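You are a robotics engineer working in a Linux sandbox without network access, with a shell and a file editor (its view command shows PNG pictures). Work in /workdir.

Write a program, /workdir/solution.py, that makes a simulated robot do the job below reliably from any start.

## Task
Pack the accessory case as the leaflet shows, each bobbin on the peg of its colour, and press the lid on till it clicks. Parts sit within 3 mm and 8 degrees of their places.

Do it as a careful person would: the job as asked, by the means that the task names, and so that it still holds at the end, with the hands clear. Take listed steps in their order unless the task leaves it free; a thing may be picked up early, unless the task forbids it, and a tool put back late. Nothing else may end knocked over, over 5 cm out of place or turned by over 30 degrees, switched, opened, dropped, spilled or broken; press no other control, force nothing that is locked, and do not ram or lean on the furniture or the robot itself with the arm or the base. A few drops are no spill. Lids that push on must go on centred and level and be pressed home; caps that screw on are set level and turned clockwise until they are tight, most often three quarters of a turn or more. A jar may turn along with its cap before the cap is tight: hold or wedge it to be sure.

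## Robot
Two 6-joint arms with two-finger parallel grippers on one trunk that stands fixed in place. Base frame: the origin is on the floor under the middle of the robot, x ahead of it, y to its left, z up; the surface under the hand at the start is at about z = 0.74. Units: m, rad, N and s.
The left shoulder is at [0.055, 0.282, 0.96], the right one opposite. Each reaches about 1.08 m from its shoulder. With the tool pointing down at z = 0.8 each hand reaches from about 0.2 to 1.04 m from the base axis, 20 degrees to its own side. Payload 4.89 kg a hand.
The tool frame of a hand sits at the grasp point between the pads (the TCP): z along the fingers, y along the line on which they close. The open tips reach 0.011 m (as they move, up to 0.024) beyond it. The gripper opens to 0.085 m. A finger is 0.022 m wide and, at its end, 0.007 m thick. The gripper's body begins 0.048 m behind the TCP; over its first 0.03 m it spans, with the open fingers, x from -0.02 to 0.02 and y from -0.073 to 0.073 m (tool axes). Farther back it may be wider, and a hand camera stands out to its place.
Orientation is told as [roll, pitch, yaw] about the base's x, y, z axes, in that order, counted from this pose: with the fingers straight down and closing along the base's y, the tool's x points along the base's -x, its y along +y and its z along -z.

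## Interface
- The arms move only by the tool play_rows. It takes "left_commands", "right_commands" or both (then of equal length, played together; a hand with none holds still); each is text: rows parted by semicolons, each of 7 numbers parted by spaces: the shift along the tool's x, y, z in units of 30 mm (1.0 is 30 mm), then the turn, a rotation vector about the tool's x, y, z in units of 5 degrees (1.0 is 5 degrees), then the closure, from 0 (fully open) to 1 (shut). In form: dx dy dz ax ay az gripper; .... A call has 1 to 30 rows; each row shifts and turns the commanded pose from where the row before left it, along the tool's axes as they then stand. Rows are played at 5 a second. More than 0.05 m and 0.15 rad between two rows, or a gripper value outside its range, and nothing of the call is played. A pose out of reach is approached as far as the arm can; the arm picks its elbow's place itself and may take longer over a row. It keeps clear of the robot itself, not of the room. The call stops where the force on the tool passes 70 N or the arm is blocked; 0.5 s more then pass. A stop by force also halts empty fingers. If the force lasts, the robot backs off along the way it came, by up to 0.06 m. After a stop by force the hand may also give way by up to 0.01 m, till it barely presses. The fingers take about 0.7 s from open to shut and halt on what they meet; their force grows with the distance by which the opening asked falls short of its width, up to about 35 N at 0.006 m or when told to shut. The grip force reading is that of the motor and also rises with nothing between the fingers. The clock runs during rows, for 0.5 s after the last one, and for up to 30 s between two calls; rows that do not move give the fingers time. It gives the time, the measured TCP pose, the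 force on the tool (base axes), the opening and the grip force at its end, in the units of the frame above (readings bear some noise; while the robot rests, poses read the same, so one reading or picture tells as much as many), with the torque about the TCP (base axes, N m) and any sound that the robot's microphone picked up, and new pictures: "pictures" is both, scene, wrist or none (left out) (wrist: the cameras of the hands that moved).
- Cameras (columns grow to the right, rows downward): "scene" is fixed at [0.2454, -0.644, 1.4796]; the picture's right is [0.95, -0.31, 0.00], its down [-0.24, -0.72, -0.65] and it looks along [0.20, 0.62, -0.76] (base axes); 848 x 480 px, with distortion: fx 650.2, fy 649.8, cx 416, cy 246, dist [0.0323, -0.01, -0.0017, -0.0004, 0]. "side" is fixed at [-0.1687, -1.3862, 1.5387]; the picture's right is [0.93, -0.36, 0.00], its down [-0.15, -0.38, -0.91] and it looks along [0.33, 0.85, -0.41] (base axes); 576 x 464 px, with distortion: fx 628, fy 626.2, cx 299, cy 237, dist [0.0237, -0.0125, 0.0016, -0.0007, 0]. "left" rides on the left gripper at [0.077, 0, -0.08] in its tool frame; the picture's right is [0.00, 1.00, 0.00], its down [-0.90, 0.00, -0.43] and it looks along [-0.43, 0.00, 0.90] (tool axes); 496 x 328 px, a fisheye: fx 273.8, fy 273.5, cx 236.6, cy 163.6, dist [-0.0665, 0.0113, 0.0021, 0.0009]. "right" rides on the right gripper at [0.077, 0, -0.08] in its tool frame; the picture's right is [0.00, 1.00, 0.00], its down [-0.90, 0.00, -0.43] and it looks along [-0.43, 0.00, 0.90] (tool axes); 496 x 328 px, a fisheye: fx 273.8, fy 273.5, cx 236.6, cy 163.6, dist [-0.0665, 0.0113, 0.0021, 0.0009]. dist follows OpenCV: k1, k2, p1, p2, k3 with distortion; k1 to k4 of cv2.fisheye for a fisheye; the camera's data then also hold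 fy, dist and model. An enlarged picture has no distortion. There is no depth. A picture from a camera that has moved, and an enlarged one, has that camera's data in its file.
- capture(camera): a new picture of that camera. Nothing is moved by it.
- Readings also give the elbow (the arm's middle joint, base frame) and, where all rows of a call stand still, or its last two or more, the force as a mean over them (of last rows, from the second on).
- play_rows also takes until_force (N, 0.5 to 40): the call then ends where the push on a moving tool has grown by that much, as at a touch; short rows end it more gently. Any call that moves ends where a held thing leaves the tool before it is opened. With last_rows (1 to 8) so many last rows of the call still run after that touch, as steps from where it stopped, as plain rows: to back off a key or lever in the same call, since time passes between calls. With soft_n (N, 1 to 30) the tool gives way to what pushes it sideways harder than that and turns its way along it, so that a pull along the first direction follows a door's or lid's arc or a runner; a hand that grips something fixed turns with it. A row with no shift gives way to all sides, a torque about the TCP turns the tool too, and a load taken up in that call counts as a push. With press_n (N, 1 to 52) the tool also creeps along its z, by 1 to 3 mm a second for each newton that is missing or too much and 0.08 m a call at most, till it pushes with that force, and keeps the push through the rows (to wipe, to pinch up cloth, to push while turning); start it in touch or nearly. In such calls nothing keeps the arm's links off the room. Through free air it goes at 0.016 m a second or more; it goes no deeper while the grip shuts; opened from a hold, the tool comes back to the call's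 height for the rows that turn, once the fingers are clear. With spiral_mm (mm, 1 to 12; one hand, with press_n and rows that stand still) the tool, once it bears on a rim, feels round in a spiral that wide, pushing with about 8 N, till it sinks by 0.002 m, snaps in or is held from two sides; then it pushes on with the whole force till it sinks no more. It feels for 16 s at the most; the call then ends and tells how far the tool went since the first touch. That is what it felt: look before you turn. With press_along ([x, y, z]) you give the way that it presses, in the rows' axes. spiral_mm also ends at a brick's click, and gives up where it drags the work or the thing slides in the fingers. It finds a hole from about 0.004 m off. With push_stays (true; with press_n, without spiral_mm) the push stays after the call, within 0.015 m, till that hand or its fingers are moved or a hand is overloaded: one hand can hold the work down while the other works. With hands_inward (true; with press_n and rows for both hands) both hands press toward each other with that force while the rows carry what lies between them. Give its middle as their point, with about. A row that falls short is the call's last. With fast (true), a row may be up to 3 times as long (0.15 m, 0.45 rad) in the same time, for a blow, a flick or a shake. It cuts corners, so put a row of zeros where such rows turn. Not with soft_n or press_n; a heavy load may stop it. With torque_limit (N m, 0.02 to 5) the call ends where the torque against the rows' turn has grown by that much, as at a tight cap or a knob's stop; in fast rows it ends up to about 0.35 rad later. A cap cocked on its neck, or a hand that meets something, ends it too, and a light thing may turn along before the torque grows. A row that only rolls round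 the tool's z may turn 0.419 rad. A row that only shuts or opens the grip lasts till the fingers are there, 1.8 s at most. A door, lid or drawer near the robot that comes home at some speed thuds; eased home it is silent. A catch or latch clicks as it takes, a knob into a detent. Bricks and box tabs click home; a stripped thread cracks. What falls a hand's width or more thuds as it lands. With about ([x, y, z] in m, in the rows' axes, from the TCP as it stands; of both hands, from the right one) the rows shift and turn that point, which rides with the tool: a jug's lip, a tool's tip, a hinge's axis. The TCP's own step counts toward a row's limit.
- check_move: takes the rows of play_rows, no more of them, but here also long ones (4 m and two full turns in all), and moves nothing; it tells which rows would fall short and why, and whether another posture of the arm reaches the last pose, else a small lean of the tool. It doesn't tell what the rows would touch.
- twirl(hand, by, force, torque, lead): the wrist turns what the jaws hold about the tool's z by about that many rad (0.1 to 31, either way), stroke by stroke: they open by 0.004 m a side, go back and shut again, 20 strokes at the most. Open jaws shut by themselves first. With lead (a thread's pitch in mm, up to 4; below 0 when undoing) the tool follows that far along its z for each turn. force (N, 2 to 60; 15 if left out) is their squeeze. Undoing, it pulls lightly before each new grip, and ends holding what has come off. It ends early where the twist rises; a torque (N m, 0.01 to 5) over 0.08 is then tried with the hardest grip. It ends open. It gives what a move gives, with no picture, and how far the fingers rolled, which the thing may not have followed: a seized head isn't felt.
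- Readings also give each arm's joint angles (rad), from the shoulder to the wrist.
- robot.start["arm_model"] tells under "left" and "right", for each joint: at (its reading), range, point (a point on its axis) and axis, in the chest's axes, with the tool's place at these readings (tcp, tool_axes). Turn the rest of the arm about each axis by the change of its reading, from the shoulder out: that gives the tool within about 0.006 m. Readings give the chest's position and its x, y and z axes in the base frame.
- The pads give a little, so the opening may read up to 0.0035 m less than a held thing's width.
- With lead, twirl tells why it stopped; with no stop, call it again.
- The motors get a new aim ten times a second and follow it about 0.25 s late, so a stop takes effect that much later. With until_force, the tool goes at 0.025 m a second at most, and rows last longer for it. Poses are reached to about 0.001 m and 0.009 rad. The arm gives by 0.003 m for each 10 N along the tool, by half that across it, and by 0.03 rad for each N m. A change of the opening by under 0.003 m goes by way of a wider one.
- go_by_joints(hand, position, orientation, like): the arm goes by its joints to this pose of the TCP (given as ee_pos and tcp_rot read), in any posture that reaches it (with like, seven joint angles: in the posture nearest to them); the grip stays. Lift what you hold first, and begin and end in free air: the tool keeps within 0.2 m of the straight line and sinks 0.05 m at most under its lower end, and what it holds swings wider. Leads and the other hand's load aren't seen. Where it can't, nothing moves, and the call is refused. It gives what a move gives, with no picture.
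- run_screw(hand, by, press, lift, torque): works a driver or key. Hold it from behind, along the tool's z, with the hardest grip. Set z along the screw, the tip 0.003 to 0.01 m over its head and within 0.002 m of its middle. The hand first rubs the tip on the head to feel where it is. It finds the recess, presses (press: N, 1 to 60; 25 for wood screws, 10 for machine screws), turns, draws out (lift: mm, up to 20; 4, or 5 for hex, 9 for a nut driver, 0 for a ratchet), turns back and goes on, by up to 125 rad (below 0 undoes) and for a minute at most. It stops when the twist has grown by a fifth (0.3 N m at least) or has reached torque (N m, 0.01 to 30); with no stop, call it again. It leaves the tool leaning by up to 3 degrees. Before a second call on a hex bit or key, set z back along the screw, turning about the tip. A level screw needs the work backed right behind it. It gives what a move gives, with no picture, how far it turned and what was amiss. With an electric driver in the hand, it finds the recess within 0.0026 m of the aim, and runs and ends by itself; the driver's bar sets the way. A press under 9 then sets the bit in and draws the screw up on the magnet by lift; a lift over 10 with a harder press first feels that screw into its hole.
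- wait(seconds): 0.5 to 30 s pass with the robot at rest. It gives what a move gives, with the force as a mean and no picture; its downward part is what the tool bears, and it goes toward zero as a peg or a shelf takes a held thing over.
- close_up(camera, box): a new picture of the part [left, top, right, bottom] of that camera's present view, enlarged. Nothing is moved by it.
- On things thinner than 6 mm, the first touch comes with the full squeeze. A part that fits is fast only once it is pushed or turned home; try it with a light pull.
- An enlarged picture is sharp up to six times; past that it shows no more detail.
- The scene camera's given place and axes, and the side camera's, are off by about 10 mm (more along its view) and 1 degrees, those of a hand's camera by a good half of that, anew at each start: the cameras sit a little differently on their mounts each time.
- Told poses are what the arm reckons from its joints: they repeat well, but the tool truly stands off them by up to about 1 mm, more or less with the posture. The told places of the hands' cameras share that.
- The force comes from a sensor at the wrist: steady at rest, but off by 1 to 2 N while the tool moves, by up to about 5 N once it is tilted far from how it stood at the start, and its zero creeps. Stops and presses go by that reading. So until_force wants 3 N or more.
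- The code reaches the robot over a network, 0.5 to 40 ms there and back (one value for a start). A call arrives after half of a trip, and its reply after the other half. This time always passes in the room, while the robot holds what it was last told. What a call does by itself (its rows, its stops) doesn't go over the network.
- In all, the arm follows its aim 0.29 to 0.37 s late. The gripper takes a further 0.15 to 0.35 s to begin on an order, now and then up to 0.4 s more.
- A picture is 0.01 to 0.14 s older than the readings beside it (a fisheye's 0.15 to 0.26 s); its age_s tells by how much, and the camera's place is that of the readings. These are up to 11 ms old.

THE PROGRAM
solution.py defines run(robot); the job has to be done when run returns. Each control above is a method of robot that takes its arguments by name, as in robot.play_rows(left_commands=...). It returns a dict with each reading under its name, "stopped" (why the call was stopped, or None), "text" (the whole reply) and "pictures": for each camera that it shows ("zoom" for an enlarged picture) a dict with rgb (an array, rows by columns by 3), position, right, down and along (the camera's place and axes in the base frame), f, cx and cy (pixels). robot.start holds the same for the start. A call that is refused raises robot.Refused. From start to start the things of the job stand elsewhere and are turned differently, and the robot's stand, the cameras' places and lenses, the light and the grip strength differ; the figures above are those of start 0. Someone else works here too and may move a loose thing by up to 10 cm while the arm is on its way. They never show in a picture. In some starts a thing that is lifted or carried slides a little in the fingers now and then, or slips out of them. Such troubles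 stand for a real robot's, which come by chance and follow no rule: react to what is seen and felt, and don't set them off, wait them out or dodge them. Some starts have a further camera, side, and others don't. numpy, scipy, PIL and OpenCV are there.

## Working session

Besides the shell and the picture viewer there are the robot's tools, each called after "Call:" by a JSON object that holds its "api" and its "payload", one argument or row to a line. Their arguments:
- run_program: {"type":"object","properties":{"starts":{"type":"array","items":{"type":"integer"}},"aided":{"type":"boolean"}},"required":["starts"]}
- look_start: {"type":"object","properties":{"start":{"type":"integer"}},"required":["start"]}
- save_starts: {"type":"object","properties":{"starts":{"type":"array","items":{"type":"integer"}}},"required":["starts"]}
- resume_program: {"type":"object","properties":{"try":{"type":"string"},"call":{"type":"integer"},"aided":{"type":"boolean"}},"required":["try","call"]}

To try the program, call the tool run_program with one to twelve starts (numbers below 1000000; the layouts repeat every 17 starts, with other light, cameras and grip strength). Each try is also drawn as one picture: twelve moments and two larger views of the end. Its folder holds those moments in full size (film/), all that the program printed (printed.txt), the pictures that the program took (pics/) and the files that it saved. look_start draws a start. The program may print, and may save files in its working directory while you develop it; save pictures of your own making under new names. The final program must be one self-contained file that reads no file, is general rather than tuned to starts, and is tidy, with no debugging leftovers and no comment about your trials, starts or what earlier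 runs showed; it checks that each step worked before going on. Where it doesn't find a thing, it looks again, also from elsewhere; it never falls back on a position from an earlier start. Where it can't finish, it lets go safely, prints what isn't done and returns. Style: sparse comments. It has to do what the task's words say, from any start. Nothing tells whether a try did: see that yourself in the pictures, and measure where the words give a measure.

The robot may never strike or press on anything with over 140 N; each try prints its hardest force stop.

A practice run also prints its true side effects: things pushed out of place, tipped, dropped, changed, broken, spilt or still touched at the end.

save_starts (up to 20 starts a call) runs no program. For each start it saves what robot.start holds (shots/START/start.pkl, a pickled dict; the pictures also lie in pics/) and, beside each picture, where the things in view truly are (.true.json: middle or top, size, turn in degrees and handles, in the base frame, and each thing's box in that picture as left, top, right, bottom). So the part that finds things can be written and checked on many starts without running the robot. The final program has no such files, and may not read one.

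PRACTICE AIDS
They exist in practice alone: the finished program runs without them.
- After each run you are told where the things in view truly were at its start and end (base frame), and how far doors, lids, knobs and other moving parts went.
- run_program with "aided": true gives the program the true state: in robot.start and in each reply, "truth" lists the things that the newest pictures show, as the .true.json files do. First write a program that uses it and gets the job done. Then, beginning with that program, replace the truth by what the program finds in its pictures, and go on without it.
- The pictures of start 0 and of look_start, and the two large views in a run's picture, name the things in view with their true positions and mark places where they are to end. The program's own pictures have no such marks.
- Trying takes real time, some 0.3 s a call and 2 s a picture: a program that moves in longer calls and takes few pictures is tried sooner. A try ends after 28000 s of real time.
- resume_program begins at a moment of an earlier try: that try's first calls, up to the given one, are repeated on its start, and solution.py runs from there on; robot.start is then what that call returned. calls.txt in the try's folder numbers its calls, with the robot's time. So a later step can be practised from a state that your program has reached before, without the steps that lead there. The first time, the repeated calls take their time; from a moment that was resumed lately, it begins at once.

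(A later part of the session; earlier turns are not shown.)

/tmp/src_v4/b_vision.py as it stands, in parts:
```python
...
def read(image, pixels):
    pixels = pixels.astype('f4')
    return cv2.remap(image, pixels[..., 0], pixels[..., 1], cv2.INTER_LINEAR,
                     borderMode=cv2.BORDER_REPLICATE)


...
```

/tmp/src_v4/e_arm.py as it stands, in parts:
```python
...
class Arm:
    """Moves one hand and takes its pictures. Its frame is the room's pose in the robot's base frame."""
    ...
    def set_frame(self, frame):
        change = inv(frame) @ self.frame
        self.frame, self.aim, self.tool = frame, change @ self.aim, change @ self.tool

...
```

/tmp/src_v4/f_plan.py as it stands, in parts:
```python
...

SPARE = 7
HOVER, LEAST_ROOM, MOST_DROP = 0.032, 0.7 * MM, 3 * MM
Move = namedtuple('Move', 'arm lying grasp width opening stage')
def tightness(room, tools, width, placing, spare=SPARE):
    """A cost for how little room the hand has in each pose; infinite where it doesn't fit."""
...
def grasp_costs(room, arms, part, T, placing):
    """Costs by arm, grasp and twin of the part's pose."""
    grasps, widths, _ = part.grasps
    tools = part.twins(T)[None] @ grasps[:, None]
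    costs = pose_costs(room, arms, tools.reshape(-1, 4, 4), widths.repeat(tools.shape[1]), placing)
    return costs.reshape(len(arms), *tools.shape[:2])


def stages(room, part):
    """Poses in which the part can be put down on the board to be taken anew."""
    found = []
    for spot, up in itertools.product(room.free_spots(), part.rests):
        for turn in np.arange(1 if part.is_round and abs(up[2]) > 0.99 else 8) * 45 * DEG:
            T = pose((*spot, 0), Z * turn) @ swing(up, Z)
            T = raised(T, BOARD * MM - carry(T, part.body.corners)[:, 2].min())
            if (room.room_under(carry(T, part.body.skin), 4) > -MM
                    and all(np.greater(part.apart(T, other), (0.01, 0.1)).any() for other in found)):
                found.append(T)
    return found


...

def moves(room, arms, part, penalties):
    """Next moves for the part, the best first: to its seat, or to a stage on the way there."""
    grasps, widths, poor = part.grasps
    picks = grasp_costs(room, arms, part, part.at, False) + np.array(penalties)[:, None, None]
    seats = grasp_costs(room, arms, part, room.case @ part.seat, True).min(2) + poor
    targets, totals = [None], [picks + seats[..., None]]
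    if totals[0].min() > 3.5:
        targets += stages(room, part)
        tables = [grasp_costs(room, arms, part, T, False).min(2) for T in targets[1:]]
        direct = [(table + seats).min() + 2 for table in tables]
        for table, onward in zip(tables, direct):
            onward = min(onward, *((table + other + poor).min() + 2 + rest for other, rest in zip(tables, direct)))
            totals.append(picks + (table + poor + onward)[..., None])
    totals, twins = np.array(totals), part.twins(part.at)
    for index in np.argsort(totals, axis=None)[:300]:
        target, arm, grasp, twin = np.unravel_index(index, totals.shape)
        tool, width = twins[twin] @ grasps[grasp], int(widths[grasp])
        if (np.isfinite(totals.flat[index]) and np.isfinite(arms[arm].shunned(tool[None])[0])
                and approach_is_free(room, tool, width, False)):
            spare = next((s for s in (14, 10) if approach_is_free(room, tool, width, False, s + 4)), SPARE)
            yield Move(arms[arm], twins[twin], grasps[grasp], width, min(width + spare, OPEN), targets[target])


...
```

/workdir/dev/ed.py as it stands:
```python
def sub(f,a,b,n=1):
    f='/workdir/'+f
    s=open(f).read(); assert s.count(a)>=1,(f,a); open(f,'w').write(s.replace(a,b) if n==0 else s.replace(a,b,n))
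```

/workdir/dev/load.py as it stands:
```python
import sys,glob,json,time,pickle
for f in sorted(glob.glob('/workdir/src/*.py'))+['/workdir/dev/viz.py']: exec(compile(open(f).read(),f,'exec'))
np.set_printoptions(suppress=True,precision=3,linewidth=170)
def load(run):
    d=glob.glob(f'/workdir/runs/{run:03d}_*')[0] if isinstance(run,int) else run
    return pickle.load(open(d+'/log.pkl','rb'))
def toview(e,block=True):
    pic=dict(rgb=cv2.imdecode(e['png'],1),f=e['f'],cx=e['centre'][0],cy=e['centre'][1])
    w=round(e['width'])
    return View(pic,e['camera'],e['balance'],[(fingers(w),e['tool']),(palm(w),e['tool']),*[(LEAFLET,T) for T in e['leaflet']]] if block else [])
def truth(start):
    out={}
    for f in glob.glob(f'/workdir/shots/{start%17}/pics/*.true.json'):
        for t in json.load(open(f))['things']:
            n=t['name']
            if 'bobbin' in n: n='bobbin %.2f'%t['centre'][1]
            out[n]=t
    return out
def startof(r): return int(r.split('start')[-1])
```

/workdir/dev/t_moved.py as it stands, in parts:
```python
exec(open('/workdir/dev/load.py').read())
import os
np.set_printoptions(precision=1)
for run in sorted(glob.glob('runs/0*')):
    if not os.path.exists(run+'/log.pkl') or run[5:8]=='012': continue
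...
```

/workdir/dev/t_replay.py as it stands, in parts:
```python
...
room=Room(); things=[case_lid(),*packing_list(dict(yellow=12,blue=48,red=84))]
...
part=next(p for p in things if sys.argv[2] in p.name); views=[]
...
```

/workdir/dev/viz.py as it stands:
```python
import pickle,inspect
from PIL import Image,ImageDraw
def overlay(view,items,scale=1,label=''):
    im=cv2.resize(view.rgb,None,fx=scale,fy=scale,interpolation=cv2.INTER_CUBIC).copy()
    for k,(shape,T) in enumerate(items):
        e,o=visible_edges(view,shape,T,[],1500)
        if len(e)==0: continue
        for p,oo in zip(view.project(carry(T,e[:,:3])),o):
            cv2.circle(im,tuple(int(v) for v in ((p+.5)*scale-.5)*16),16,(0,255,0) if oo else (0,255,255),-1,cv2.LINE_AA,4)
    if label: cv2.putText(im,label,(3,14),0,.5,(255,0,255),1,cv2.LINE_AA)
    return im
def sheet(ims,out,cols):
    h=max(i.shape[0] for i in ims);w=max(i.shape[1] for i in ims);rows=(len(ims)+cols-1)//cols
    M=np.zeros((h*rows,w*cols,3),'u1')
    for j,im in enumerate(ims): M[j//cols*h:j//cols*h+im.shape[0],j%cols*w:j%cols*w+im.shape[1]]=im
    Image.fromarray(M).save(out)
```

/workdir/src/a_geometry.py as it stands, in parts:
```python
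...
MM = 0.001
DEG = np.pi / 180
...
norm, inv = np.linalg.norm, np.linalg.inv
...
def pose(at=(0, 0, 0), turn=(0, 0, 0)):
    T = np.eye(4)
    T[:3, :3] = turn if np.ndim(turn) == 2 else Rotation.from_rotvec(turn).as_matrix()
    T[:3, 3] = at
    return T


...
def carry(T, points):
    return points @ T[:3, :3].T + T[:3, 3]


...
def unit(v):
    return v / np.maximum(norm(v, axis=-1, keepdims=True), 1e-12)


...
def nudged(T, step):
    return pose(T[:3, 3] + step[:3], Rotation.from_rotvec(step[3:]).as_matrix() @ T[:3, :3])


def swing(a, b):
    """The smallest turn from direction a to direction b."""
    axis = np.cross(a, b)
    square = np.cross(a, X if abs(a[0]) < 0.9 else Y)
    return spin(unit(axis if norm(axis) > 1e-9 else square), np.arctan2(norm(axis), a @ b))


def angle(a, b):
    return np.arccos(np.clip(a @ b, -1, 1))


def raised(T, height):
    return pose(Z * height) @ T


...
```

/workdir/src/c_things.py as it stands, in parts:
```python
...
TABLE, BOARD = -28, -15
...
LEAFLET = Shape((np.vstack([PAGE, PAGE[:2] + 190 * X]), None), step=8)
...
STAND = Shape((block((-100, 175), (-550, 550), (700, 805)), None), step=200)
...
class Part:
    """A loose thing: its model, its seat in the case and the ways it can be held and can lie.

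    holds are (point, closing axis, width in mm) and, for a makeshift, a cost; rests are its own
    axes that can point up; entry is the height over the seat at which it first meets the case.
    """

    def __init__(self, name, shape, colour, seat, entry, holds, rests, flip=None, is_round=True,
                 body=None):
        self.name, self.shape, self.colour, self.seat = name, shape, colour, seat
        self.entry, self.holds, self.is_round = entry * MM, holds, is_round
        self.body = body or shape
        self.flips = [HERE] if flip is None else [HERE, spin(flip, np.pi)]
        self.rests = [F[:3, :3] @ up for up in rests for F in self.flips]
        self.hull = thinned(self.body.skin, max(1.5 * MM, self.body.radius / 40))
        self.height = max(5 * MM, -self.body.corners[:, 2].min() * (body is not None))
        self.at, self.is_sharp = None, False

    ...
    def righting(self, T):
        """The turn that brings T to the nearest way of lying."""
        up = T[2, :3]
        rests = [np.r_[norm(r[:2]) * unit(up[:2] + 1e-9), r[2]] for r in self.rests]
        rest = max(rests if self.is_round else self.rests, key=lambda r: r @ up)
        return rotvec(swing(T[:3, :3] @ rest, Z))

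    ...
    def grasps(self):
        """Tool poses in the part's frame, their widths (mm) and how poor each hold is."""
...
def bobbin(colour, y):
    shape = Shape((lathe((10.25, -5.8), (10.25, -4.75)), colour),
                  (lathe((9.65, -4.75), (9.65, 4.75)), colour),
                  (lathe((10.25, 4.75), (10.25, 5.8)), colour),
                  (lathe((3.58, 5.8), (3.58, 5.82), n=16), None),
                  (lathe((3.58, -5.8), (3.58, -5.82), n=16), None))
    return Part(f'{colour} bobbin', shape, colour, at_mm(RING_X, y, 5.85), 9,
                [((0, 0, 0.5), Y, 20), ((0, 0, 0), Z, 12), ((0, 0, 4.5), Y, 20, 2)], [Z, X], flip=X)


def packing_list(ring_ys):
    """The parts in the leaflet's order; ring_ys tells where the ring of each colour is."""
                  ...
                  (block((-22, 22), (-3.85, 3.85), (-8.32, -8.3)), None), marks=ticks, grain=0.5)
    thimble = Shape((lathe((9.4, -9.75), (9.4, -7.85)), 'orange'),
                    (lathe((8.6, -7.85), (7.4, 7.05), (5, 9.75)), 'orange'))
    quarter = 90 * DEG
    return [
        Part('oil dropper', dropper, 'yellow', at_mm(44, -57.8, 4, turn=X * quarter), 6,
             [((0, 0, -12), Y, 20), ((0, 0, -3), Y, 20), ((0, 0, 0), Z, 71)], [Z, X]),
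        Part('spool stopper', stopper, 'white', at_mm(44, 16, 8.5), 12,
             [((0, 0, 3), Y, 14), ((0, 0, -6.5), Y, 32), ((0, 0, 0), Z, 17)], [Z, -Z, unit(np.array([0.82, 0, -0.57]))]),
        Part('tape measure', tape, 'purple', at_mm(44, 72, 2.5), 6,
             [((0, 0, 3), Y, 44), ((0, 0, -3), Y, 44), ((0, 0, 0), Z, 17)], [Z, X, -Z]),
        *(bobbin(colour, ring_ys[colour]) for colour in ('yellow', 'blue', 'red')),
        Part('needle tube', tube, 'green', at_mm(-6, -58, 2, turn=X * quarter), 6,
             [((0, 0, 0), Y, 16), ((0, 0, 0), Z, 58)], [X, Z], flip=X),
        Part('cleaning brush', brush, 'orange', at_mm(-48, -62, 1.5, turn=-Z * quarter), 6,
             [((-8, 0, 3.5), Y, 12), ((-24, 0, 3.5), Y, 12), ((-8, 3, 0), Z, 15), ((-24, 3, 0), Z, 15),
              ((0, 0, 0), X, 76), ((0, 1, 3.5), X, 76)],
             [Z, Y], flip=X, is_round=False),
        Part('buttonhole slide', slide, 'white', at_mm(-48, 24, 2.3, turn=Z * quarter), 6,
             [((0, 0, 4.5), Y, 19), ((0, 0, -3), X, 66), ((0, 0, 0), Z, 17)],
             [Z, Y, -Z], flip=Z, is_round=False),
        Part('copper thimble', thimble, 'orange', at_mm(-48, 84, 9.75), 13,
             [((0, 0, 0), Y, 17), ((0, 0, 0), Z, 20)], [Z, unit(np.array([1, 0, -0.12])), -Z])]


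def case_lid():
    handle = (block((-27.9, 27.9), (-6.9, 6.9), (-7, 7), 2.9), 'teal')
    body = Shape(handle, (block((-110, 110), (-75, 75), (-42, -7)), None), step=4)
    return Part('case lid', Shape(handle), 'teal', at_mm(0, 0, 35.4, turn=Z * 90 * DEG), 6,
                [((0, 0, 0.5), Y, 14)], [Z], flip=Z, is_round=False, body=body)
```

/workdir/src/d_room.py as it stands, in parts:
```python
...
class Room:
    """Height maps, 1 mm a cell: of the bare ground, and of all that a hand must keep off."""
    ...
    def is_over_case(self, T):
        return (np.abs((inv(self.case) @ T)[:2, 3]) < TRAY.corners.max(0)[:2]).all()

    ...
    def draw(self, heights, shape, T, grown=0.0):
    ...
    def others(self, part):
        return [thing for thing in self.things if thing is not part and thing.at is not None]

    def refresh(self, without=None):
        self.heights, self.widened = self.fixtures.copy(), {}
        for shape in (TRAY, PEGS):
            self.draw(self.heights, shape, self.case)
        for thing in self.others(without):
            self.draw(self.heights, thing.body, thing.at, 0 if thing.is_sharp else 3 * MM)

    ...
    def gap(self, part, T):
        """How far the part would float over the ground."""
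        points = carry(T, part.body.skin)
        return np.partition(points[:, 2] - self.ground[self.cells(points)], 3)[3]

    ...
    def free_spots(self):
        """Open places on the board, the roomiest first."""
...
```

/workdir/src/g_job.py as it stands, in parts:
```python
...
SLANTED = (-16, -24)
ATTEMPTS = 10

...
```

```bash
cd /workdir; cat dev/t_why.py | head -30; OMP_NUM_THREADS=1 timeout 200 python dev/t_replay.py 014_start60 slide 148 149
```

```text
__name__='x'
exec(open('/workdir/dev/t_sight.py').read())
class R: pass
for arg in sys.argv[1:]:
    st,name=arg.split(':');r=[r for r in RUNS if str(startof(r))==st][0]
    room,views,T=setup(r);D=load(r);case=D['arms']['left'][0]
    rob=R();rob.start=pickle.load(open(f'shots/{startof(r)%17}/start.pkl','rb'))
    arms=[Arm(rob,s,room) for s in('left','right')]
    for a in arms: a.set_frame(case)
    room.draw(room.fixtures,*room.leaflet[0],5*MM);room.draw(room.fixtures,STAND,inv(case))
    F=pickle.load(open(f'/tmp/found_{st}.pkl','rb'))
    for p in room.things: p.at=F[p.name]
    for p in room.things[1:]:
        if name in p.name: break
        p.at=p.seat;p.is_sharp=True
    room.refresh(without=p)
    print(arg,'at',p.at[:3,3]*1e3,'base',(case@p.at)[:3,3]*1e3,'up',p.at[2,:3],'x',p.at[:3,0],'z',p.at[:3,2])
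    g,w,poor=p.grasps
    picks=grasp_costs(room,arms,p,p.at,False);seats=grasp_costs(room,arms,p,p.seat,True).min(2)+poor
    for k,a in enumerate(arms):
        for ww in np.unique(w):
            m=w==ww;tot=(picks[k].min(1)+seats[k])[m];i=np.flatnonzero(m)[tot.argmin()]
            print('  ',a.side,ww,'pick %.2f (%d) seat %.2f (%d) both %.2f = %.2f + %.2f'%(picks[k][m].min(),np.isfinite(picks[k][m].min(1)).sum(),seats[k][m].min(),np.isfinite(seats[k][m]).sum(),tot.min(),picks[k][i].min(),seats[k][i]))
    S=stages(room,p);print('   spots',[s*1e3 for s in room.free_spots()],len(S))
0.66 [-148.7   67.1   -6.1] [-57.7  81.6   2.2]
0.62 [-148.8   66.5   -4.9] [-57.5  81.8   2.9]
```

```bash
cd /workdir; cat >> dev/t_replay.py <<'E'
if 'WHY' in __import__('os').environ:
    g,w,poor=part.grasps
    picks=grasp_costs(room,arms,part,part.at,False);seats=grasp_costs(room,arms,part,part.seat,True).min(2)+poor
    for ww in np.unique(w): print('w',ww,'pick',picks[:,w==ww].min((1,2)),'seat',seats[:,w==ww].min(1))
    print([s*1e3 for s in room.free_spots()], {p.name[-6:]:(p.at[:2,3]*1e3) for p in room.others(part) if not room.is_over_case(p.at)})
    for T in stages(room,part):
        t=grasp_costs(room,arms,part,T,False).min(2)
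        print(T[:3,3]*1e3,T[2,:3],T[:2,0],[ '%d:%.1f'%(ww,t[:,w==ww].min()) for ww in np.unique(w)],'from here %.1f'%(t+picks.min(2)).min(),'to seat %.1f'%(t+seats).min())
E
WHY=1 OMP_NUM_THREADS=1 timeout 300 python dev/t_replay.py 014_start60 slide 148 149 | cut -c1-150 | head -60
```

```text
0.66 [-148.7   67.1   -6.1] [-57.7  81.6   2.2]
0.62 [-148.8   66.5   -4.9] [-57.5  81.8   2.9]
w 17 pick [0.3 0.3] seat [inf inf]
w 19 pick [inf inf] seat [0.8 0.8]
w 66 pick [0.3 0.3] seat [4.7 4.4]
[array([-91., 206.]), array([-106., -168.]), array([ -4., 180.])] {'se lid': array([ -47.8, -320.1]), 'himble': array([-185.8, -155. ])}
[-91.  206.   -6.7] [0. 0. 1.] [1. 0.] ['17:inf', '19:0.0', '66:0.0'] from here inf to seat 0.8
[-91.  206.   -6.7] [0. 0. 1.] [0.7 0.7] ['17:inf', '19:0.0', '66:0.0'] from here inf to seat 0.8
[-91.  206.   -6.7] [0. 0. 1.] [0. 1.] ['17:inf', '19:0.0', '66:0.0'] from here inf to seat 0.8
[-91.  206.   -6.7] [0. 0. 1.] [-0.7  0.7] ['17:inf', '19:0.0', '66:0.0'] from here inf to seat 0.8
[-91.  206.   -4.9] [0. 1. 0.] [1. 0.] ['17:0.0', '19:inf', '66:0.0'] from here 0.3 to seat inf
[-91.  206.   -4.9] [0. 1. 0.] [0.7 0.7] ['17:0.0', '19:inf', '66:0.0'] from here 0.3 to seat inf
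[-91.  206.   -4.9] [0. 1. 0.] [0. 1.] ['17:0.0', '19:inf', '66:0.0'] from here 0.3 to seat inf
[-91.  206.   -4.9] [0. 1. 0.] [-0.7  0.7] ['17:0.0', '19:inf', '66:0.0'] from here 0.3 to seat inf
[-91.  206.   -4.9] [0. 1. 0.] [-1.  0.] ['17:0.0', '19:inf', '66:0.0'] from here 0.3 to seat inf
[-91.  206.   -4.9] [0. 1. 0.] [-0.7 -0.7] ['17:0.0', '19:inf', '66:0.0'] from here 0.3 to seat inf
[-91.  206.   -4.9] [0. 1. 0.] [-0. -1.] ['17:0.0', '19:inf', '66:0.0'] from here 0.3 to seat inf
[-91.  206.   -4.9] [0. 1. 0.] [ 0.7 -0.7] ['17:0.0', '19:inf', '66:0.0'] from here 0.3 to seat inf
[-91.  206.   -6.7] [ 0.  0. -1.] [-1.  0.] ['17:inf', '19:0.1', '66:0.0'] from here 0.9 to seat inf
[-91.  206.   -6.7] [ 0.  0. -1.] [-0.7 -0.7] ['17:inf', '19:0.1', '66:0.0'] from here inf to seat inf
[-91.  206.   -6.7] [ 0.  0. -1.] [-0. -1.] ['17:inf', '19:0.1', '66:0.0'] from here 0.9 to seat inf
[-91.  206.   -6.7] [ 0.  0. -1.] [ 0.7 -0.7] ['17:inf', '19:0.1', '66:0.0'] from here 1.0 to seat inf
[-106.  -168.    -6.7] [0. 0. 1.] [1. 0.] ['17:inf', '19:0.0', '66:0.0'] from here inf to seat 0.8
[-106.  -168.    -6.7] [0. 0. 1.] [0.7 0.7] ['17:inf', '19:0.0', '66:0.0'] from here inf to seat 0.8
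[-106.  -168.    -6.7] [0. 0. 1.] [0. 1.] ['17:inf', '19:0.0', '66:0.5'] from here inf to seat 0.8
[-106.  -168.    -6.7] [0. 0. 1.] [-0.7  0.7] ['17:inf', '19:0.0', '66:0.0'] from here inf to seat 0.8
[-106.  -168.    -4.9] [0. 1. 0.] [1. 0.] ['17:0.0', '19:inf', '66:0.0'] from here 0.3 to seat inf
[-106.  -168.    -4.9] [0. 1. 0.] [0.7 0.7] ['17:0.0', '19:inf', '66:0.0'] from here 0.3 to seat inf
[-106.  -168.    -4.9] [0. 1. 0.] [0. 1.] ['17:0.0', '19:inf', '66:0.1'] from here 0.3 to seat inf
[-106.  -168.    -4.9] [0. 1. 0.] [-0.7  0.7] ['17:0.0', '19:inf', '66:0.0'] from here 0.3 to seat inf
[-106.  -168.    -4.9] [0. 1. 0.] [-1.  0.] ['17:0.0', '19:inf', '66:0.0'] from here 0.3 to seat inf
[-106.  -168.    -4.9] [0. 1. 0.] [-0.7 -0.7] ['17:0.0', '19:inf', '66:0.0'] from here 0.3 to seat inf
[-106.  -168.    -4.9] [0. 1. 0.] [-0. -1.] ['17:0.0', '19:inf', '66:0.1'] from here 0.3 to seat inf
[-106.  -168.    -4.9] [0. 1. 0.] [ 0.7 -0.7] ['17:0.0', '19:inf', '66:0.0'] from here 0.3 to seat inf
[-106.  -168.    -6.7] [ 0.  0. -1.] [-1.  0.] ['17:inf', '19:0.1', '66:0.0'] from here 1.4 to seat inf
[-106.  -168.    -6.7] [ 0.  0. -1.] [-0.7 -0.7] ['17:inf', '19:0.1', '66:0.0'] from here 1.0 to seat inf
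[-106.  -168.    -6.7] [ 0.  0. -1.] [-0. -1.] ['17:inf', '19:0.1', '66:0.0'] from here inf to seat inf
[-106.  -168.    -6.7] [ 0.  0. -1.] [ 0.7 -0.7] ['17:inf', '19:0.1', '66:0.0'] from here inf to seat inf
[ -4.  180.   -6.7] [0. 0. 1.] [1. 0.] ['17:inf', '19:0.0', '66:0.0'] from here inf to seat 0.8
[ -4.  180.   -6.7] [0. 0. 1.] [0.7 0.7] ['17:inf', '19:0.0', '66:0.0'] from here inf to seat 0.8
[ -4.  180.   -6.7] [0. 0. 1.] [0. 1.] ['17:inf', '19:0.0', '66:0.0'] from here inf to seat 0.8
[ -4.  180.   -6.7] [0. 0. 1.] [-0.7  0.7] ['17:inf', '19:0.0', '66:0.0'] from here inf to seat 0.8
[ -4.  180.   -4.9] [0. 1. 0.] [1. 0.] ['17:0.0', '19:inf', '66:0.0'] from here 0.3 to seat inf
[ -4.  180.   -4.9] [0. 1. 0.] [0.7 0.7] ['17:0.0', '19:inf', '66:0.0'] from here 0.3 to seat inf
[ -4.  180.   -4.9] [0. 1. 0.] [0. 1.] ['17:0.0', '19:inf', '66:0.0'] from here 0.3 to seat inf
[ -4.  180.   -4.9] [0. 1. 0.] [-0.7  0.7] ['17:0.0', '19:inf', '66:0.0'] from here 0.3 to seat inf
[ -4.  180.   -4.9] [0. 1. 0.] [-1.  0.] ['17:0.0', '19:inf', '66:0.0'] from here 0.3 to seat inf
[ -4.  180.   -4.9] [0. 1. 0.] [-0.7 -0.7] ['17:0.0', '19:inf', '66:0.0'] from here 0.3 to seat inf
[ -4.  180.   -4.9] [0. 1. 0.] [-0. -1.] ['17:0.0', '19:inf', '66:0.0'] from here 0.3 to seat inf
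[ -4.  180.   -4.9] [0. 1. 0.] [ 0.7 -0.7] ['17:0.0', '19:inf', '66:0.0'] from here 0.3 to seat inf
[ -4.  180.   -6.7] [ 0.  0. -1.] [-1.  0.] ['17:inf', '19:0.1', '66:0.0'] from here 1.0 to seat inf
[ -4.  180.   -6.7] [ 0.  0. -1.] [-0.7 -0.7] ['17:inf', '19:0.1', '66:0.0'] from here 1.5 to seat inf
[ -4.  180.   -6.7] [ 0.  0. -1.] [-0. -1.] ['17:inf', '19:0.1', '66:0.0'] from here 1.0 to seat inf
[ -4.  180.   -6.7] [ 0.  0. -1.] [ 0.7 -0.7] ['17:inf', '19:0.1', '66:0.0'] from here 1.2 to seat inf
```

```bash
cd /workdir; awk '$1+0>=1147 && $1+0<=1159' runs/014_start56/trace.txt | grep pic; P=$(awk '$1+0>=1147 && $1+0<=1159' runs/014_start56/trace.txt | grep pic | awk '{print $3}' | tr '\n' ' '); WHY=1 OMP_NUM_THREADS=1 timeout 300 python dev/t_replay.py 014_start56 brush $P | cut -c1-150 | grep -v "from here inf" | head -40
```

```text
1152.5     pic 162 right
1158.3     pic 163 right
1158.3   pick [-116.6  180.3   -9.5] z[   0 -100   -3]Traceback (most recent call last):
  File "/workdir/dev/t_replay.py", line 4, in <module>
    D=load('runs/'+sys.argv[1]);L=D['log'];es=[L[int(i)] for i in sys.argv[3:]];e=es[0]
                                                 ~~~^^^
ValueError: invalid literal for int() with base 10: '[-116.6'
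```

```bash
cd /workdir; WHY=1 OMP_NUM_THREADS=1 timeout 300 python dev/t_replay.py 014_start56 brush 162 163 | cut -c1-150 | grep -v "from here inf" | head -24
```

```text
0.77 [-116.7  180.    -9.3] [  -0.  -100.    -0.3]
0.81 [-116.6  180.3   -9.5] [   0.4 -100.    -3. ]
left 15 29 False [-124.4  179.6   13.3] [  -0.7    3.  -100. ] 2.8 s
left 15 29 False [-140.4  179.5   13.4] [  -0.7    3.  -100. ] 2.8 s
left 15 29 False [-140.4  179.5   11.9] [  -0.7    3.  -100. ] 2.8 s
w 12 pick [inf inf] seat [0.6 0.6]
w 15 pick [0. 0.] seat [inf inf]
w 76 pick [0. 0.] seat [0.9 1.1]
[array([-28., 197.]), array([-117.,  180.]), array([-135., -101.])] {'se lid': array([-114.6, -239.5]), ' slide': array([-116.2,  278.7]), 'himble': a
[-28.  197.   -7.5] [0. 0. 1.] [1. 0.] ['12:0.0', '15:inf', '76:0.0'] from here 1.9 to seat 0.6
[-28.  197.   -7.5] [0. 0. 1.] [0.7 0.7] ['12:0.0', '15:inf', '76:0.0'] from here 1.9 to seat 0.6
[-28.  197.   -7.5] [0. 0. 1.] [0. 1.] ['12:0.0', '15:inf', '76:0.0'] from here 1.9 to seat 0.6
[-28.  197.   -7.5] [0. 0. 1.] [-0.7  0.7] ['12:0.0', '15:inf', '76:0.0'] from here 1.9 to seat 0.6
[-28.  197.   -7.5] [0. 0. 1.] [-1.  0.] ['12:0.0', '15:inf', '76:0.0'] from here 2.0 to seat 0.6
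[-28.  197.   -7.5] [0. 0. 1.] [-0.7 -0.7] ['12:0.0', '15:inf', '76:0.0'] from here 2.2 to seat 0.6
[-28.  197.   -7.5] [0. 0. 1.] [ 0.7 -0.7] ['12:0.0', '15:inf', '76:0.0'] from here 1.9 to seat 0.6
[-28. 197.  -9.] [0. 1. 0.] [1. 0.] ['12:inf', '15:0.0', '76:0.0'] from here 0.0 to seat inf
[-28. 197.  -9.] [0. 1. 0.] [0.7 0.7] ['12:inf', '15:0.0', '76:0.0'] from here 0.0 to seat inf
[-28. 197.  -9.] [0. 1. 0.] [0. 1.] ['12:inf', '15:0.0', '76:0.0'] from here 0.0 to seat inf
[-28. 197.  -9.] [0. 1. 0.] [-0.7  0.7] ['12:inf', '15:0.0', '76:0.0'] from here 0.0 to seat inf
[-28. 197.  -9.] [0. 1. 0.] [-1.  0.] ['12:inf', '15:0.0', '76:0.0'] from here 0.0 to seat inf
[-28. 197.  -9.] [0. 1. 0.] [-0.7 -0.7] ['12:inf', '15:0.0', '76:0.0'] from here 0.0 to seat inf
[-28. 197.  -9.] [0. 1. 0.] [-0. -1.] ['12:inf', '15:0.0', '76:0.0'] from here 0.0 to seat inf
[-28. 197.  -9.] [0. 1. 0.] [ 0.7 -0.7] ['12:inf', '15:0.0', '76:0.0'] from here 0.0 to seat inf
```

```bash
cd /workdir; cp -r src /tmp/src_v5; cat > dev/t_chain.py <<'E'
# t_chain.py N [part] : from each way of lying on the board, the chain of moves to the seat (with noise)
exec(open('/workdir/dev/load.py').read())
np.set_printoptions(precision=0,suppress=True)
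D=load('runs/014_start60');e=D['log'][148]
room=Room(); parts=packing_list(dict(yellow=12,blue=48,red=84)); lid=case_lid(); lid.at=e['things']['case lid']; room.things=[lid,*parts]
room.leaflet=[(LEAFLET,T) for T in e['leaflet']]; room.draw(room.fixtures,*room.leaflet[0],5*MM)
class Rb: start=pickle.load(open('shots/9/start.pkl','rb'))
arms=[Arm(Rb,s,room) for s in ('left','right')]
for a in arms: a.set_frame(e['case'])
room.draw(room.fixtures,STAND,inv(e['case']))
N=int(sys.argv[1]); only=sys.argv[2:]
for i,part in enumerate(parts):
    for k,p in enumerate(parts): p.at,p.is_sharp=(p.seat if k<i else None),True
    if (only and not any(o in part.name for o in only)) or part.name[:3] in('yel','blu'): continue
    rng=np.random.default_rng(i); seen=[]
    for up in part.rests:
        if any(min(norm(F[:3,:3]@up-s) for F in part.flips)<1e-3 for s in seen): continue
        seen.append(up)
        for _ in range(N):
            T=pose((rng.uniform(-.17,-.1),rng.choice([-1,1])*rng.uniform(.1,.17),0.03),Z*rng.uniform(0,6.28))@swing(up,Z)
            T=raised(T,-room.gap(part,T)); txt=[]; t=time.time()
            for step in range(6):
                part.at=nudged(T,np.r_[rng.normal(0,0.4*MM,3),rng.normal(0,1*DEG,3)]); room.refresh(without=part)
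                m=next(moves(room,arms,part,[0,1]),None)
                if m is None: txt.append('NONE'); break
                g=np.abs(part.grasps[0]-m.grasp).sum((1,2)).argmin()
                txt.append('w%d t%.0f p%.1f %s'%(m.width,angle((m.lying@m.grasp)[:3,2],-Z)/DEG,part.grasps[2][g],'seat' if m.stage is None else str(m.stage[2,:3]*10)))
                if m.stage is None: break
                T=m.stage
            print(part.name,up*10,' > '.join(txt),'%.0fs'%(time.time()-t),flush=True)
E
OMP_NUM_THREADS=1 timeout 570 python dev/t_chain.py 2
```

```text
oil dropper [ 0.  0. 10.] w20 t59 p0.8 seat 1s
oil dropper [ 0.  0. 10.] w20 t60 p0.8 seat 0s
oil dropper [10.  0.  0.] w20 t0 p0.6 seat 0s
oil dropper [10.  0.  0.] w20 t0 p0.6 seat 0s
spool stopper [ 0.  0. 10.] w14 t1 p0.4 seat 1s
spool stopper [ 0.  0. 10.] w14 t0 p0.3 seat 0s
spool stopper [  0.   0. -10.] NONE 2s
spool stopper [  0.   0. -10.] NONE 2s
spool stopper [ 8.  0. -6.] NONE 2s
spool stopper [ 8.  0. -6.] NONE 2s
tape measure [ 0.  0. 10.] w44 t1 p0.6 seat 1s
tape measure [ 0.  0. 10.] w44 t1 p0.6 seat 0s
tape measure [10.  0.  0.] w44 t45 p0.7 seat 0s
tape measure [10.  0.  0.] w44 t45 p0.7 seat 0s
tape measure [  0.   0. -10.] w44 t44 p0.6 [10.  0.  0.] > w44 t61 p0.7 seat 3s
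tape measure [  0.   0. -10.] w44 t44 p0.6 [10.  0.  0.] > w44 t62 p0.7 seat 3s
red bobbin [ 0.  0. 10.] w20 t1 p0.6 seat 1s
red bobbin [ 0.  0. 10.] w20 t1 p0.6 seat 1s
red bobbin [10.  0.  0.] w20 t44 p0.6 seat 1s
red bobbin [10.  0.  0.] w20 t44 p0.6 seat 1s
needle tube [10.  0.  0.] w16 t1 p0.8 seat 0s
needle tube [10.  0.  0.] w16 t1 p0.6 seat 0s
needle tube [ 0.  0. 10.] w16 t58 p0.8 seat 0s
needle tube [ 0.  0. 10.] w16 t60 p0.8 seat 0s
cleaning brush [ 0.  0. 10.] w12 t1 p0.4 seat 1s
cleaning brush [ 0.  0. 10.] w76 t1 p0.7 seat 0s
cleaning brush [ 0. 10.  0.] w76 t62 p1.1 [ 0.  0. 10.] > w12 t1 p0.4 seat 2s
cleaning brush [ 0. 10.  0.] w76 t61 p1.1 [ 0.  0. 10.] > w12 t1 p0.4 seat 2s
buttonhole slide [ 0.  0. 10.] w19 t1 p0.3 seat 0s
buttonhole slide [ 0.  0. 10.] w19 t1 p0.6 seat 0s
buttonhole slide [ 0. 10.  0.] NONE 1s
buttonhole slide [ 0. 10.  0.] NONE 1s
buttonhole slide [  0.   0. -10.] NONE 1s
buttonhole slide [  0.   0. -10.] NONE 1s
copper thimble [ 0.  0. 10.] w17 t0 p0.3 seat 0s
copper thimble [ 0.  0. 10.] w17 t2 p0.3 seat 0s
copper thimble [10.  0. -1.] w17 t7 p0.4 [10.  0. -1.] > w17 t8 p0.4 [10.  0. -1.] > w17 t37 p0.6 seat 4s
copper thimble [10.  0. -1.] w17 t6 p0.4 [10.  0. -1.] > w17 t38 p0.6 seat 3s
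copper thimble [  0.   0. -10.] w17 t43 p0.6 [10.  0. -1.] > w17 t37 p0.6 seat 3s
copper thimble [  0.   0. -10.] w17 t44 p0.6 [10.  0. -1.] > w17 t36 p0.6 seat 3s
```

```bash
cd /workdir; cat > /tmp/e.py <<'E'
exec(open('dev/ed.py').read())
sub('src/c_things.py','''    holds are (point, closing axis, width in mm) and, for a makeshift, a cost; rests are its own
    axes that can point up; entry is the height over the seat at which it first meets the case.
    """

    def __init__(self, name, shape, colour, seat, entry, holds, rests, flip=None, is_round=True,
                 body=None):''','''    entry is the height over the seat at which it first meets the case. holds are (point, closing
    axis, width in mm) and, for a makeshift, a cost. rests are its own axes that can point up;
    set down with one of its leans pointing up, it tips upright by itself.
    """

    def __init__(self, name, shape, colour, seat, entry, holds, rests, leans=(), flip=None,
                 is_round=True, body=None):''')
sub('src/c_things.py','''        self.rests = [F[:3, :3] @ up for up in rests for F in self.flips]
''','''        self.rests, self.leans = ([F[:3, :3] @ unit(np.array(up)) for up in ups for F in self.flips]
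                                  for ups in (rests, leans))
''')
sub('src/c_things.py','''[((0, 0, 0.5), Y, 20), ((0, 0, 0), Z, 12), ((0, 0, 4.5), Y, 20, 2)], [Z, X], flip=X)''',
'''[((0, 0, 0.5), Y, 20), ((0, 0, 0), Z, 12), ((0, 0, 4.5), Y, 20, 2), ((6, 0, 0), Z, 12, 1)],
                [Z, X], flip=X)''')
sub('src/c_things.py','''             [((0, 0, 3), Y, 14), ((0, 0, -6.5), Y, 32), ((0, 0, 0), Z, 17)], [Z, -Z, unit(np.array([0.82, 0, -0.57]))]),''',
'''             [((0, 0, 3), Y, 14), ((0, 0, -6.5), Y, 32), ((0, 0, 0), Z, 17), ((9, 0, -6.5), Z, 4, 1)],
             [Z, -Z, (0.82, 0, -0.57)], leans=[(1, 0, 1)]),''')
sub('src/c_things.py','''[((0, 0, 0), Y, 16), ((0, 0, 0), Z, 58)], [X, Z], flip=X),''','''[((0, 0, 0), Y, 16), ((0, 0, 0), Z, 58), ((0, 0, 18), Y, 16, 1), ((4, 0, 0), Z, 58, 1)],
             [X, Z], flip=X),''')
sub('src/c_things.py','''((0, 0, 0), X, 76), ((0, 1, 3.5), X, 76)],''','''((0, 0, 0), X, 76), ((0, 1, 3.5), X, 76), ((0, 3.5, 2.1), X, 76)],''')
sub('src/c_things.py','''             [((0, 0, 4.5), Y, 19), ((0, 0, -3), X, 66), ((0, 0, 0), Z, 17)],
             [Z, Y, -Z], flip=Z, is_round=False),''','''             [((0, 0, 4.5), Y, 19), ((0, 0, -3), X, 66), ((0, 0, 0), Z, 17), ((0, 0, -5), Y, 20, 1),
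              ((20, 0, -4), Y, 20, 1.5), ((21, 7, -4.5), Z, 7, 1.5), ((-21, 7, -4.5), Z, 7, 1.5)],
             [Z, Y, -Z], leans=[(0, 0.6, 0.8)], flip=Z, is_round=False),''')
sub('src/c_things.py','''[((0, 0, 0), Y, 17), ((0, 0, 0), Z, 20)], [Z, unit(np.array([1, 0, -0.12])), -Z])]''','''[((0, 0, 0), Y, 17), ((0, 0, 0), Z, 20), ((4, 0, 0), Z, 20, 1), ((0, 0, 5), Y, 15, 1)],
             [Z, (1, 0, -0.12), -Z])]''')
sub('src/f_plan.py','''def stages(room, part):
    """Poses in which the part can be put down on the board to be taken anew."""
    found = []
    for spot, up in itertools.product(room.free_spots(), part.rests):
        for turn in np.arange(1 if part.is_round and abs(up[2]) > 0.99 else 8) * 45 * DEG:
            T = pose((*spot, 0), Z * turn) @ swing(up, Z)
            T = raised(T, BOARD * MM - carry(T, part.body.corners)[:, 2].min())
''','''def on_board(part, T):
    return raised(T, BOARD * MM - carry(T, part.body.corners)[:, 2].min())


def stages(room, part):
    """Poses in which the part can be put down on the board to be taken anew."""
    found = []
    for spot, up in itertools.product(room.free_spots(), part.rests + part.leans):
        for turn in np.arange(1 if part.is_round and abs(up[2]) > 0.99 else 8) * 45 * DEG:
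            T = on_board(part, pose((*spot, 0), Z * turn) @ swing(up, Z))
''')
sub('src/f_plan.py','''    targets, totals = [None], [picks + seats[..., None]]
    if totals[0].min() > 3.5:
        targets += stages(room, part)
        tables = [grasp_costs(room, arms, part, T, False).min(2) for T in targets[1:]]
        direct = [(table + seats).min() + 2 for table in tables]
        for table, onward in zip(tables, direct):
            onward = min(onward, *((table + other + poor).min() + 2 + rest for other, rest in zip(tables, direct)))
            totals.append(picks + (table + poor + onward)[..., None])
    totals, twins = np.array(totals), part.twins(part.at)
''','''    targets, rests = [None], [seats]
    if (picks + seats[..., None]).min() > 3.5:
        targets += stages(room, part)
        rests += staging_costs(room, arms, part, targets[1:], seats)
    totals, twins = picks + np.array(rests)[..., None], part.twins(part.at)
''')
sub('src/f_plan.py','''def moves(room, arms, part, penalties):''','''def staging_costs(room, arms, part, targets, seats):
    """For each stage, the costs by arm and grasp of the way to the seat that begins there."""
    downs, ups = [], []
    for T in targets:
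        turn = part.righting(T)
        table = grasp_costs(room, arms, part, T, False).min(2)
        downs.append(table + part.grasps[2] + RESTAGING)
        if norm(turn) > 5 * DEG:
            table = grasp_costs(room, arms, part, on_board(part, nudged(T, np.r_[0, 0, 0, turn])), False).min(2)
        ups.append(table)
    rests = []
    for _ in range(3):
        best = np.min([seats, *rests], axis=0)
        rests = [down + (up + best).min() for down, up in zip(downs, ups)]
    return rests


def moves(room, arms, part, penalties):''')
sub('src/f_plan.py','SPARE = 7\n','SPARE, RESTAGING = 7, 2\n')
sub('src/g_job.py','ATTEMPTS = 10','ATTEMPTS = 16')
E
python /tmp/e.py; (OMP_NUM_THREADS=1 timeout 570 python dev/t_chain.py 4 stopper slide brush thimble > /tmp/c1.txt &  OMP_NUM_THREADS=1 timeout 570 python dev/t_mc.py 120 stopper red tube brush slide thimble > /tmp/c2.txt; wait); cat /tmp/c1.txt /tmp/c2.txt
```

```text
spool stopper [ 0.  0. 10.] w14 t1 p0.4 seat 1s
spool stopper [ 0.  0. 10.] w14 t0 p0.3 seat 0s
spool stopper [ 0.  0. 10.] w14 t0 p0.3 seat 0s
spool stopper [ 0.  0. 10.] w14 t1 p0.3 seat 0s
spool stopper [  0.   0. -10.] w32 t30 p0.4 [ 8.  0. -6.] > w32 t50 p0.4 [7. 0. 7.] > w14 t29 p0.4 seat 13s
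spool stopper [  0.   0. -10.] w32 t29 p0.4 [ 8.  0. -6.] > w32 t50 p0.4 [7. 0. 7.] > w14 t31 p0.4 seat 12s
spool stopper [  0.   0. -10.] w32 t30 p0.4 [ 8.  0. -6.] > w32 t50 p0.4 [7. 0. 7.] > w14 t30 p0.4 seat 12s
spool stopper [  0.   0. -10.] w32 t28 p0.4 [ 8.  0. -6.] > w32 t50 p0.4 [7. 0. 7.] > w14 t30 p0.4 seat 11s
spool stopper [ 8.  0. -6.] w32 t34 p0.5 [7. 0. 7.] > w14 t16 p0.6 seat 5s
spool stopper [ 8.  0. -6.] w32 t34 p0.5 [7. 0. 7.] > w14 t29 p0.4 seat 5s
spool stopper [ 8.  0. -6.] w32 t34 p0.5 [7. 0. 7.] > w14 t30 p0.4 seat 5s
spool stopper [ 8.  0. -6.] w32 t49 p0.4 [7. 0. 7.] > w14 t31 p0.4 seat 5s
cleaning brush [ 0.  0. 10.] w12 t1 p0.4 seat 1s
cleaning brush [ 0.  0. 10.] w76 t1 p0.7 seat 0s
cleaning brush [ 0.  0. 10.] w12 t3 p0.4 seat 0s
cleaning brush [ 0.  0. 10.] w12 t1 p0.4 seat 0s
cleaning brush [ 0. 10.  0.] w76 t47 p0.9 [ 0.  0. 10.] > w12 t1 p0.4 seat 2s
cleaning brush [ 0. 10.  0.] w76 t45 p0.9 [ 0.  0. 10.] > w12 t1 p0.4 seat 2s
cleaning brush [ 0. 10.  0.] w76 t46 p0.9 [ 0.  0. 10.] > w12 t0 p0.4 seat 2s
cleaning brush [ 0. 10.  0.] w76 t45 p0.9 [ 0.  0. 10.] > w12 t1 p0.4 seat 2s
buttonhole slide [ 0.  0. 10.] w19 t1 p0.3 seat 1s
buttonhole slide [ 0.  0. 10.] w19 t1 p0.6 seat 0s
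buttonhole slide [ 0.  0. 10.] w19 t0 p0.3 seat 0s
buttonhole slide [ 0.  0. 10.] w19 t2 p0.3 seat 0s
buttonhole slide [ 0. 10.  0.] w66 t29 p0.8 [0. 6. 8.] > w19 t38 p0.6 seat 4s
buttonhole slide [ 0. 10.  0.] w66 t30 p0.8 [0. 6. 8.] > w19 t36 p0.6 seat 4s
buttonhole slide [ 0. 10.  0.] w66 t28 p0.7 [0. 6. 8.] > w19 t38 p0.8 seat 4s
buttonhole slide [ 0. 10.  0.] w66 t16 p0.8 [0. 6. 8.] > w19 t40 p0.8 seat 4s
buttonhole slide [  0.   0. -10.] w66 t46 p0.8 [ 0. 10.  0.] > w66 t29 p0.8 [0. 6. 8.] > w19 t37 p0.8 seat 8s
buttonhole slide [  0.   0. -10.] w66 t45 p0.8 [ 0. 10.  0.] > w66 t30 p0.8 [0. 6. 8.] > w66 t6 p0.6 [0. 6. 8.] > w19 t36 p0.6 seat 12s
buttonhole slide [  0.   0. -10.] w66 t45 p0.8 [ 0. 10.  0.] > w66 t14 p0.8 [0. 6. 8.] > w19 t35 p0.6 seat 8s
buttonhole slide [  0.   0. -10.] w66 t45 p0.8 [ 0. 10.  0.] > w66 t1 p0.8 [0. 6. 8.] > w19 t36 p0.6 seat 9s
copper thimble [ 0.  0. 10.] w17 t0 p0.3 seat 1s
copper thimble [ 0.  0. 10.] w17 t2 p0.3 seat 1s
copper thimble [ 0.  0. 10.] w17 t1 p0.3 seat 1s
copper thimble [ 0.  0. 10.] w17 t1 p0.3 seat 1s
copper thimble [10.  0. -1.] w15 t51 p1.8 seat 2s
copper thimble [10.  0. -1.] w17 t6 p0.4 [10.  0. -1.] > w15 t67 p1.8 seat 3s
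copper thimble [10.  0. -1.] w17 t37 p0.6 seat 2s
copper thimble [10.  0. -1.] w15 t52 p1.6 seat 2s
copper thimble [  0.   0. -10.] w17 t45 p0.6 [10.  0. -1.] > w15 t67 p1.8 seat 5s
copper thimble [  0.   0. -10.] w17 t43 p0.6 [10.  0. -1.] > w15 t67 p1.8 seat 3s
copper thimble [  0.   0. -10.] w17 t44 p0.6 [10.  0. -1.] > w15 t68 p1.8 seat 5s
copper thimble [  0.   0. -10.] w17 t45 p0.6 [10.  0. -1.] > w15 t65 p1.8 seat 3s
spool stopper grasps 1378 none 1/120 0.2s each
     [42.  2. 10.] z [ 82.   6. -57.] x [57.  3. 82.]
red bobbin grasps 2496 none 0/120 0.3s each
needle tube grasps 2494 none 0/120 0.2s each
cleaning brush grasps 4368 none 2/120 0.2s each
     [48. 39.  7.] z [   0.    0. -100.] x [ 98. -18.   0.]
     [-29.   5.   6.] z [-92.  39.   0.] x [-39. -92.   0.]
buttonhole slide grasps 3810 none 0/120 0.2s each
copper thimble grasps 2268 none 6/120 0.2s each
     [-27.  70.   8.] z [ 51. -85. -13.] x [  1. -14.  99.]
     [-19.  61.  10.] z [  -0.   -0. -100.] x [-38. -92.   0.]
     [15. 36.  8.] z [-65.  74. -14.] x [-16.   4.  99.]
     [-31. -54.   8.] z [-89.  45. -13.] x [-9. 11. 99.]
     [14. 49.  8.] z [-78. -61. -13.] x [-16.  -0.  99.]
```

```bash
cd /workdir; cat > /tmp/e.py <<'E'
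exec(open('dev/ed.py').read())
sub('src/c_things.py',''', ((4, 0, 0), Z, 20, 1), ((0, 0, 5), Y, 15, 1)],
             [Z, (1, 0, -0.12), -Z])]''',''', ((4, 0, 0), Z, 20, 1)], [Z, (1, 0, -0.12), -Z])]''')
sub('src/c_things.py',''', ((9, 0, -6.5), Z, 4, 1)],''','''],''')
sub('dev/t_chain.py','T=m.stage\n','T=on_board(part,nudged(m.stage,np.r_[0,0,0,part.righting(m.stage)]))\n')
sub('dev/t_mc.py',"N=int(sys.argv[1]);","import os\nif 'SP' in os.environ: tightness.__defaults__=(int(os.environ['SP']),)\nN=int(sys.argv[1]);")
E
python /tmp/e.py; (SP=3 OMP_NUM_THREADS=1 timeout 570 python dev/t_mc.py 200 stopper brush thimble > /tmp/c1.txt &  OMP_NUM_THREADS=1 timeout 570 python dev/t_mc.py 200 stopper brush thimble > /tmp/c2.txt; wait); cat /tmp/c1.txt /tmp/c2.txt
```

```text
spool stopper grasps 1376 none 2/200 0.2s each
     [42.  2. 10.] z [ 82.   6. -57.] x [57.  3. 82.]
     [35. -3. 10.] z [-75. -33. -57.] x [-53. -22.  82.]
cleaning brush grasps 4368 none 1/200 0.2s each
     [-29.   5.   6.] z [-92.  39.   0.] x [-39. -92.   0.]
copper thimble grasps 1870 none 2/200 0.2s each
     [-27.  70.   8.] z [ 51. -85. -13.] x [  1. -14.  99.]
     [-31. -54.   8.] z [-89.  45. -13.] x [-9. 11. 99.]
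spool stopper grasps 1376 none 2/200 0.2s each
     [42.  2. 10.] z [ 82.   6. -57.] x [57.  3. 82.]
     [35. -3. 10.] z [-75. -33. -57.] x [-53. -22.  82.]
cleaning brush grasps 4368 none 2/200 0.2s each
     [48. 39.  7.] z [   0.    0. -100.] x [ 98. -18.   0.]
     [-29.   5.   6.] z [-92.  39.   0.] x [-39. -92.   0.]
copper thimble grasps 1870 none 10/200 0.2s each
     [-27.  70.   8.] z [ 51. -85. -13.] x [  1. -14.  99.]
     [-19.  61.  10.] z [  -0.   -0. -100.] x [-38. -92.   0.]
     [15. 36.  8.] z [-65.  74. -14.] x [-16.   4.  99.]
     [-31. -54.   8.] z [-89.  45. -13.] x [-9. 11. 99.]
     [14. 49.  8.] z [-78. -61. -13.] x [-16.  -0.  99.]
```

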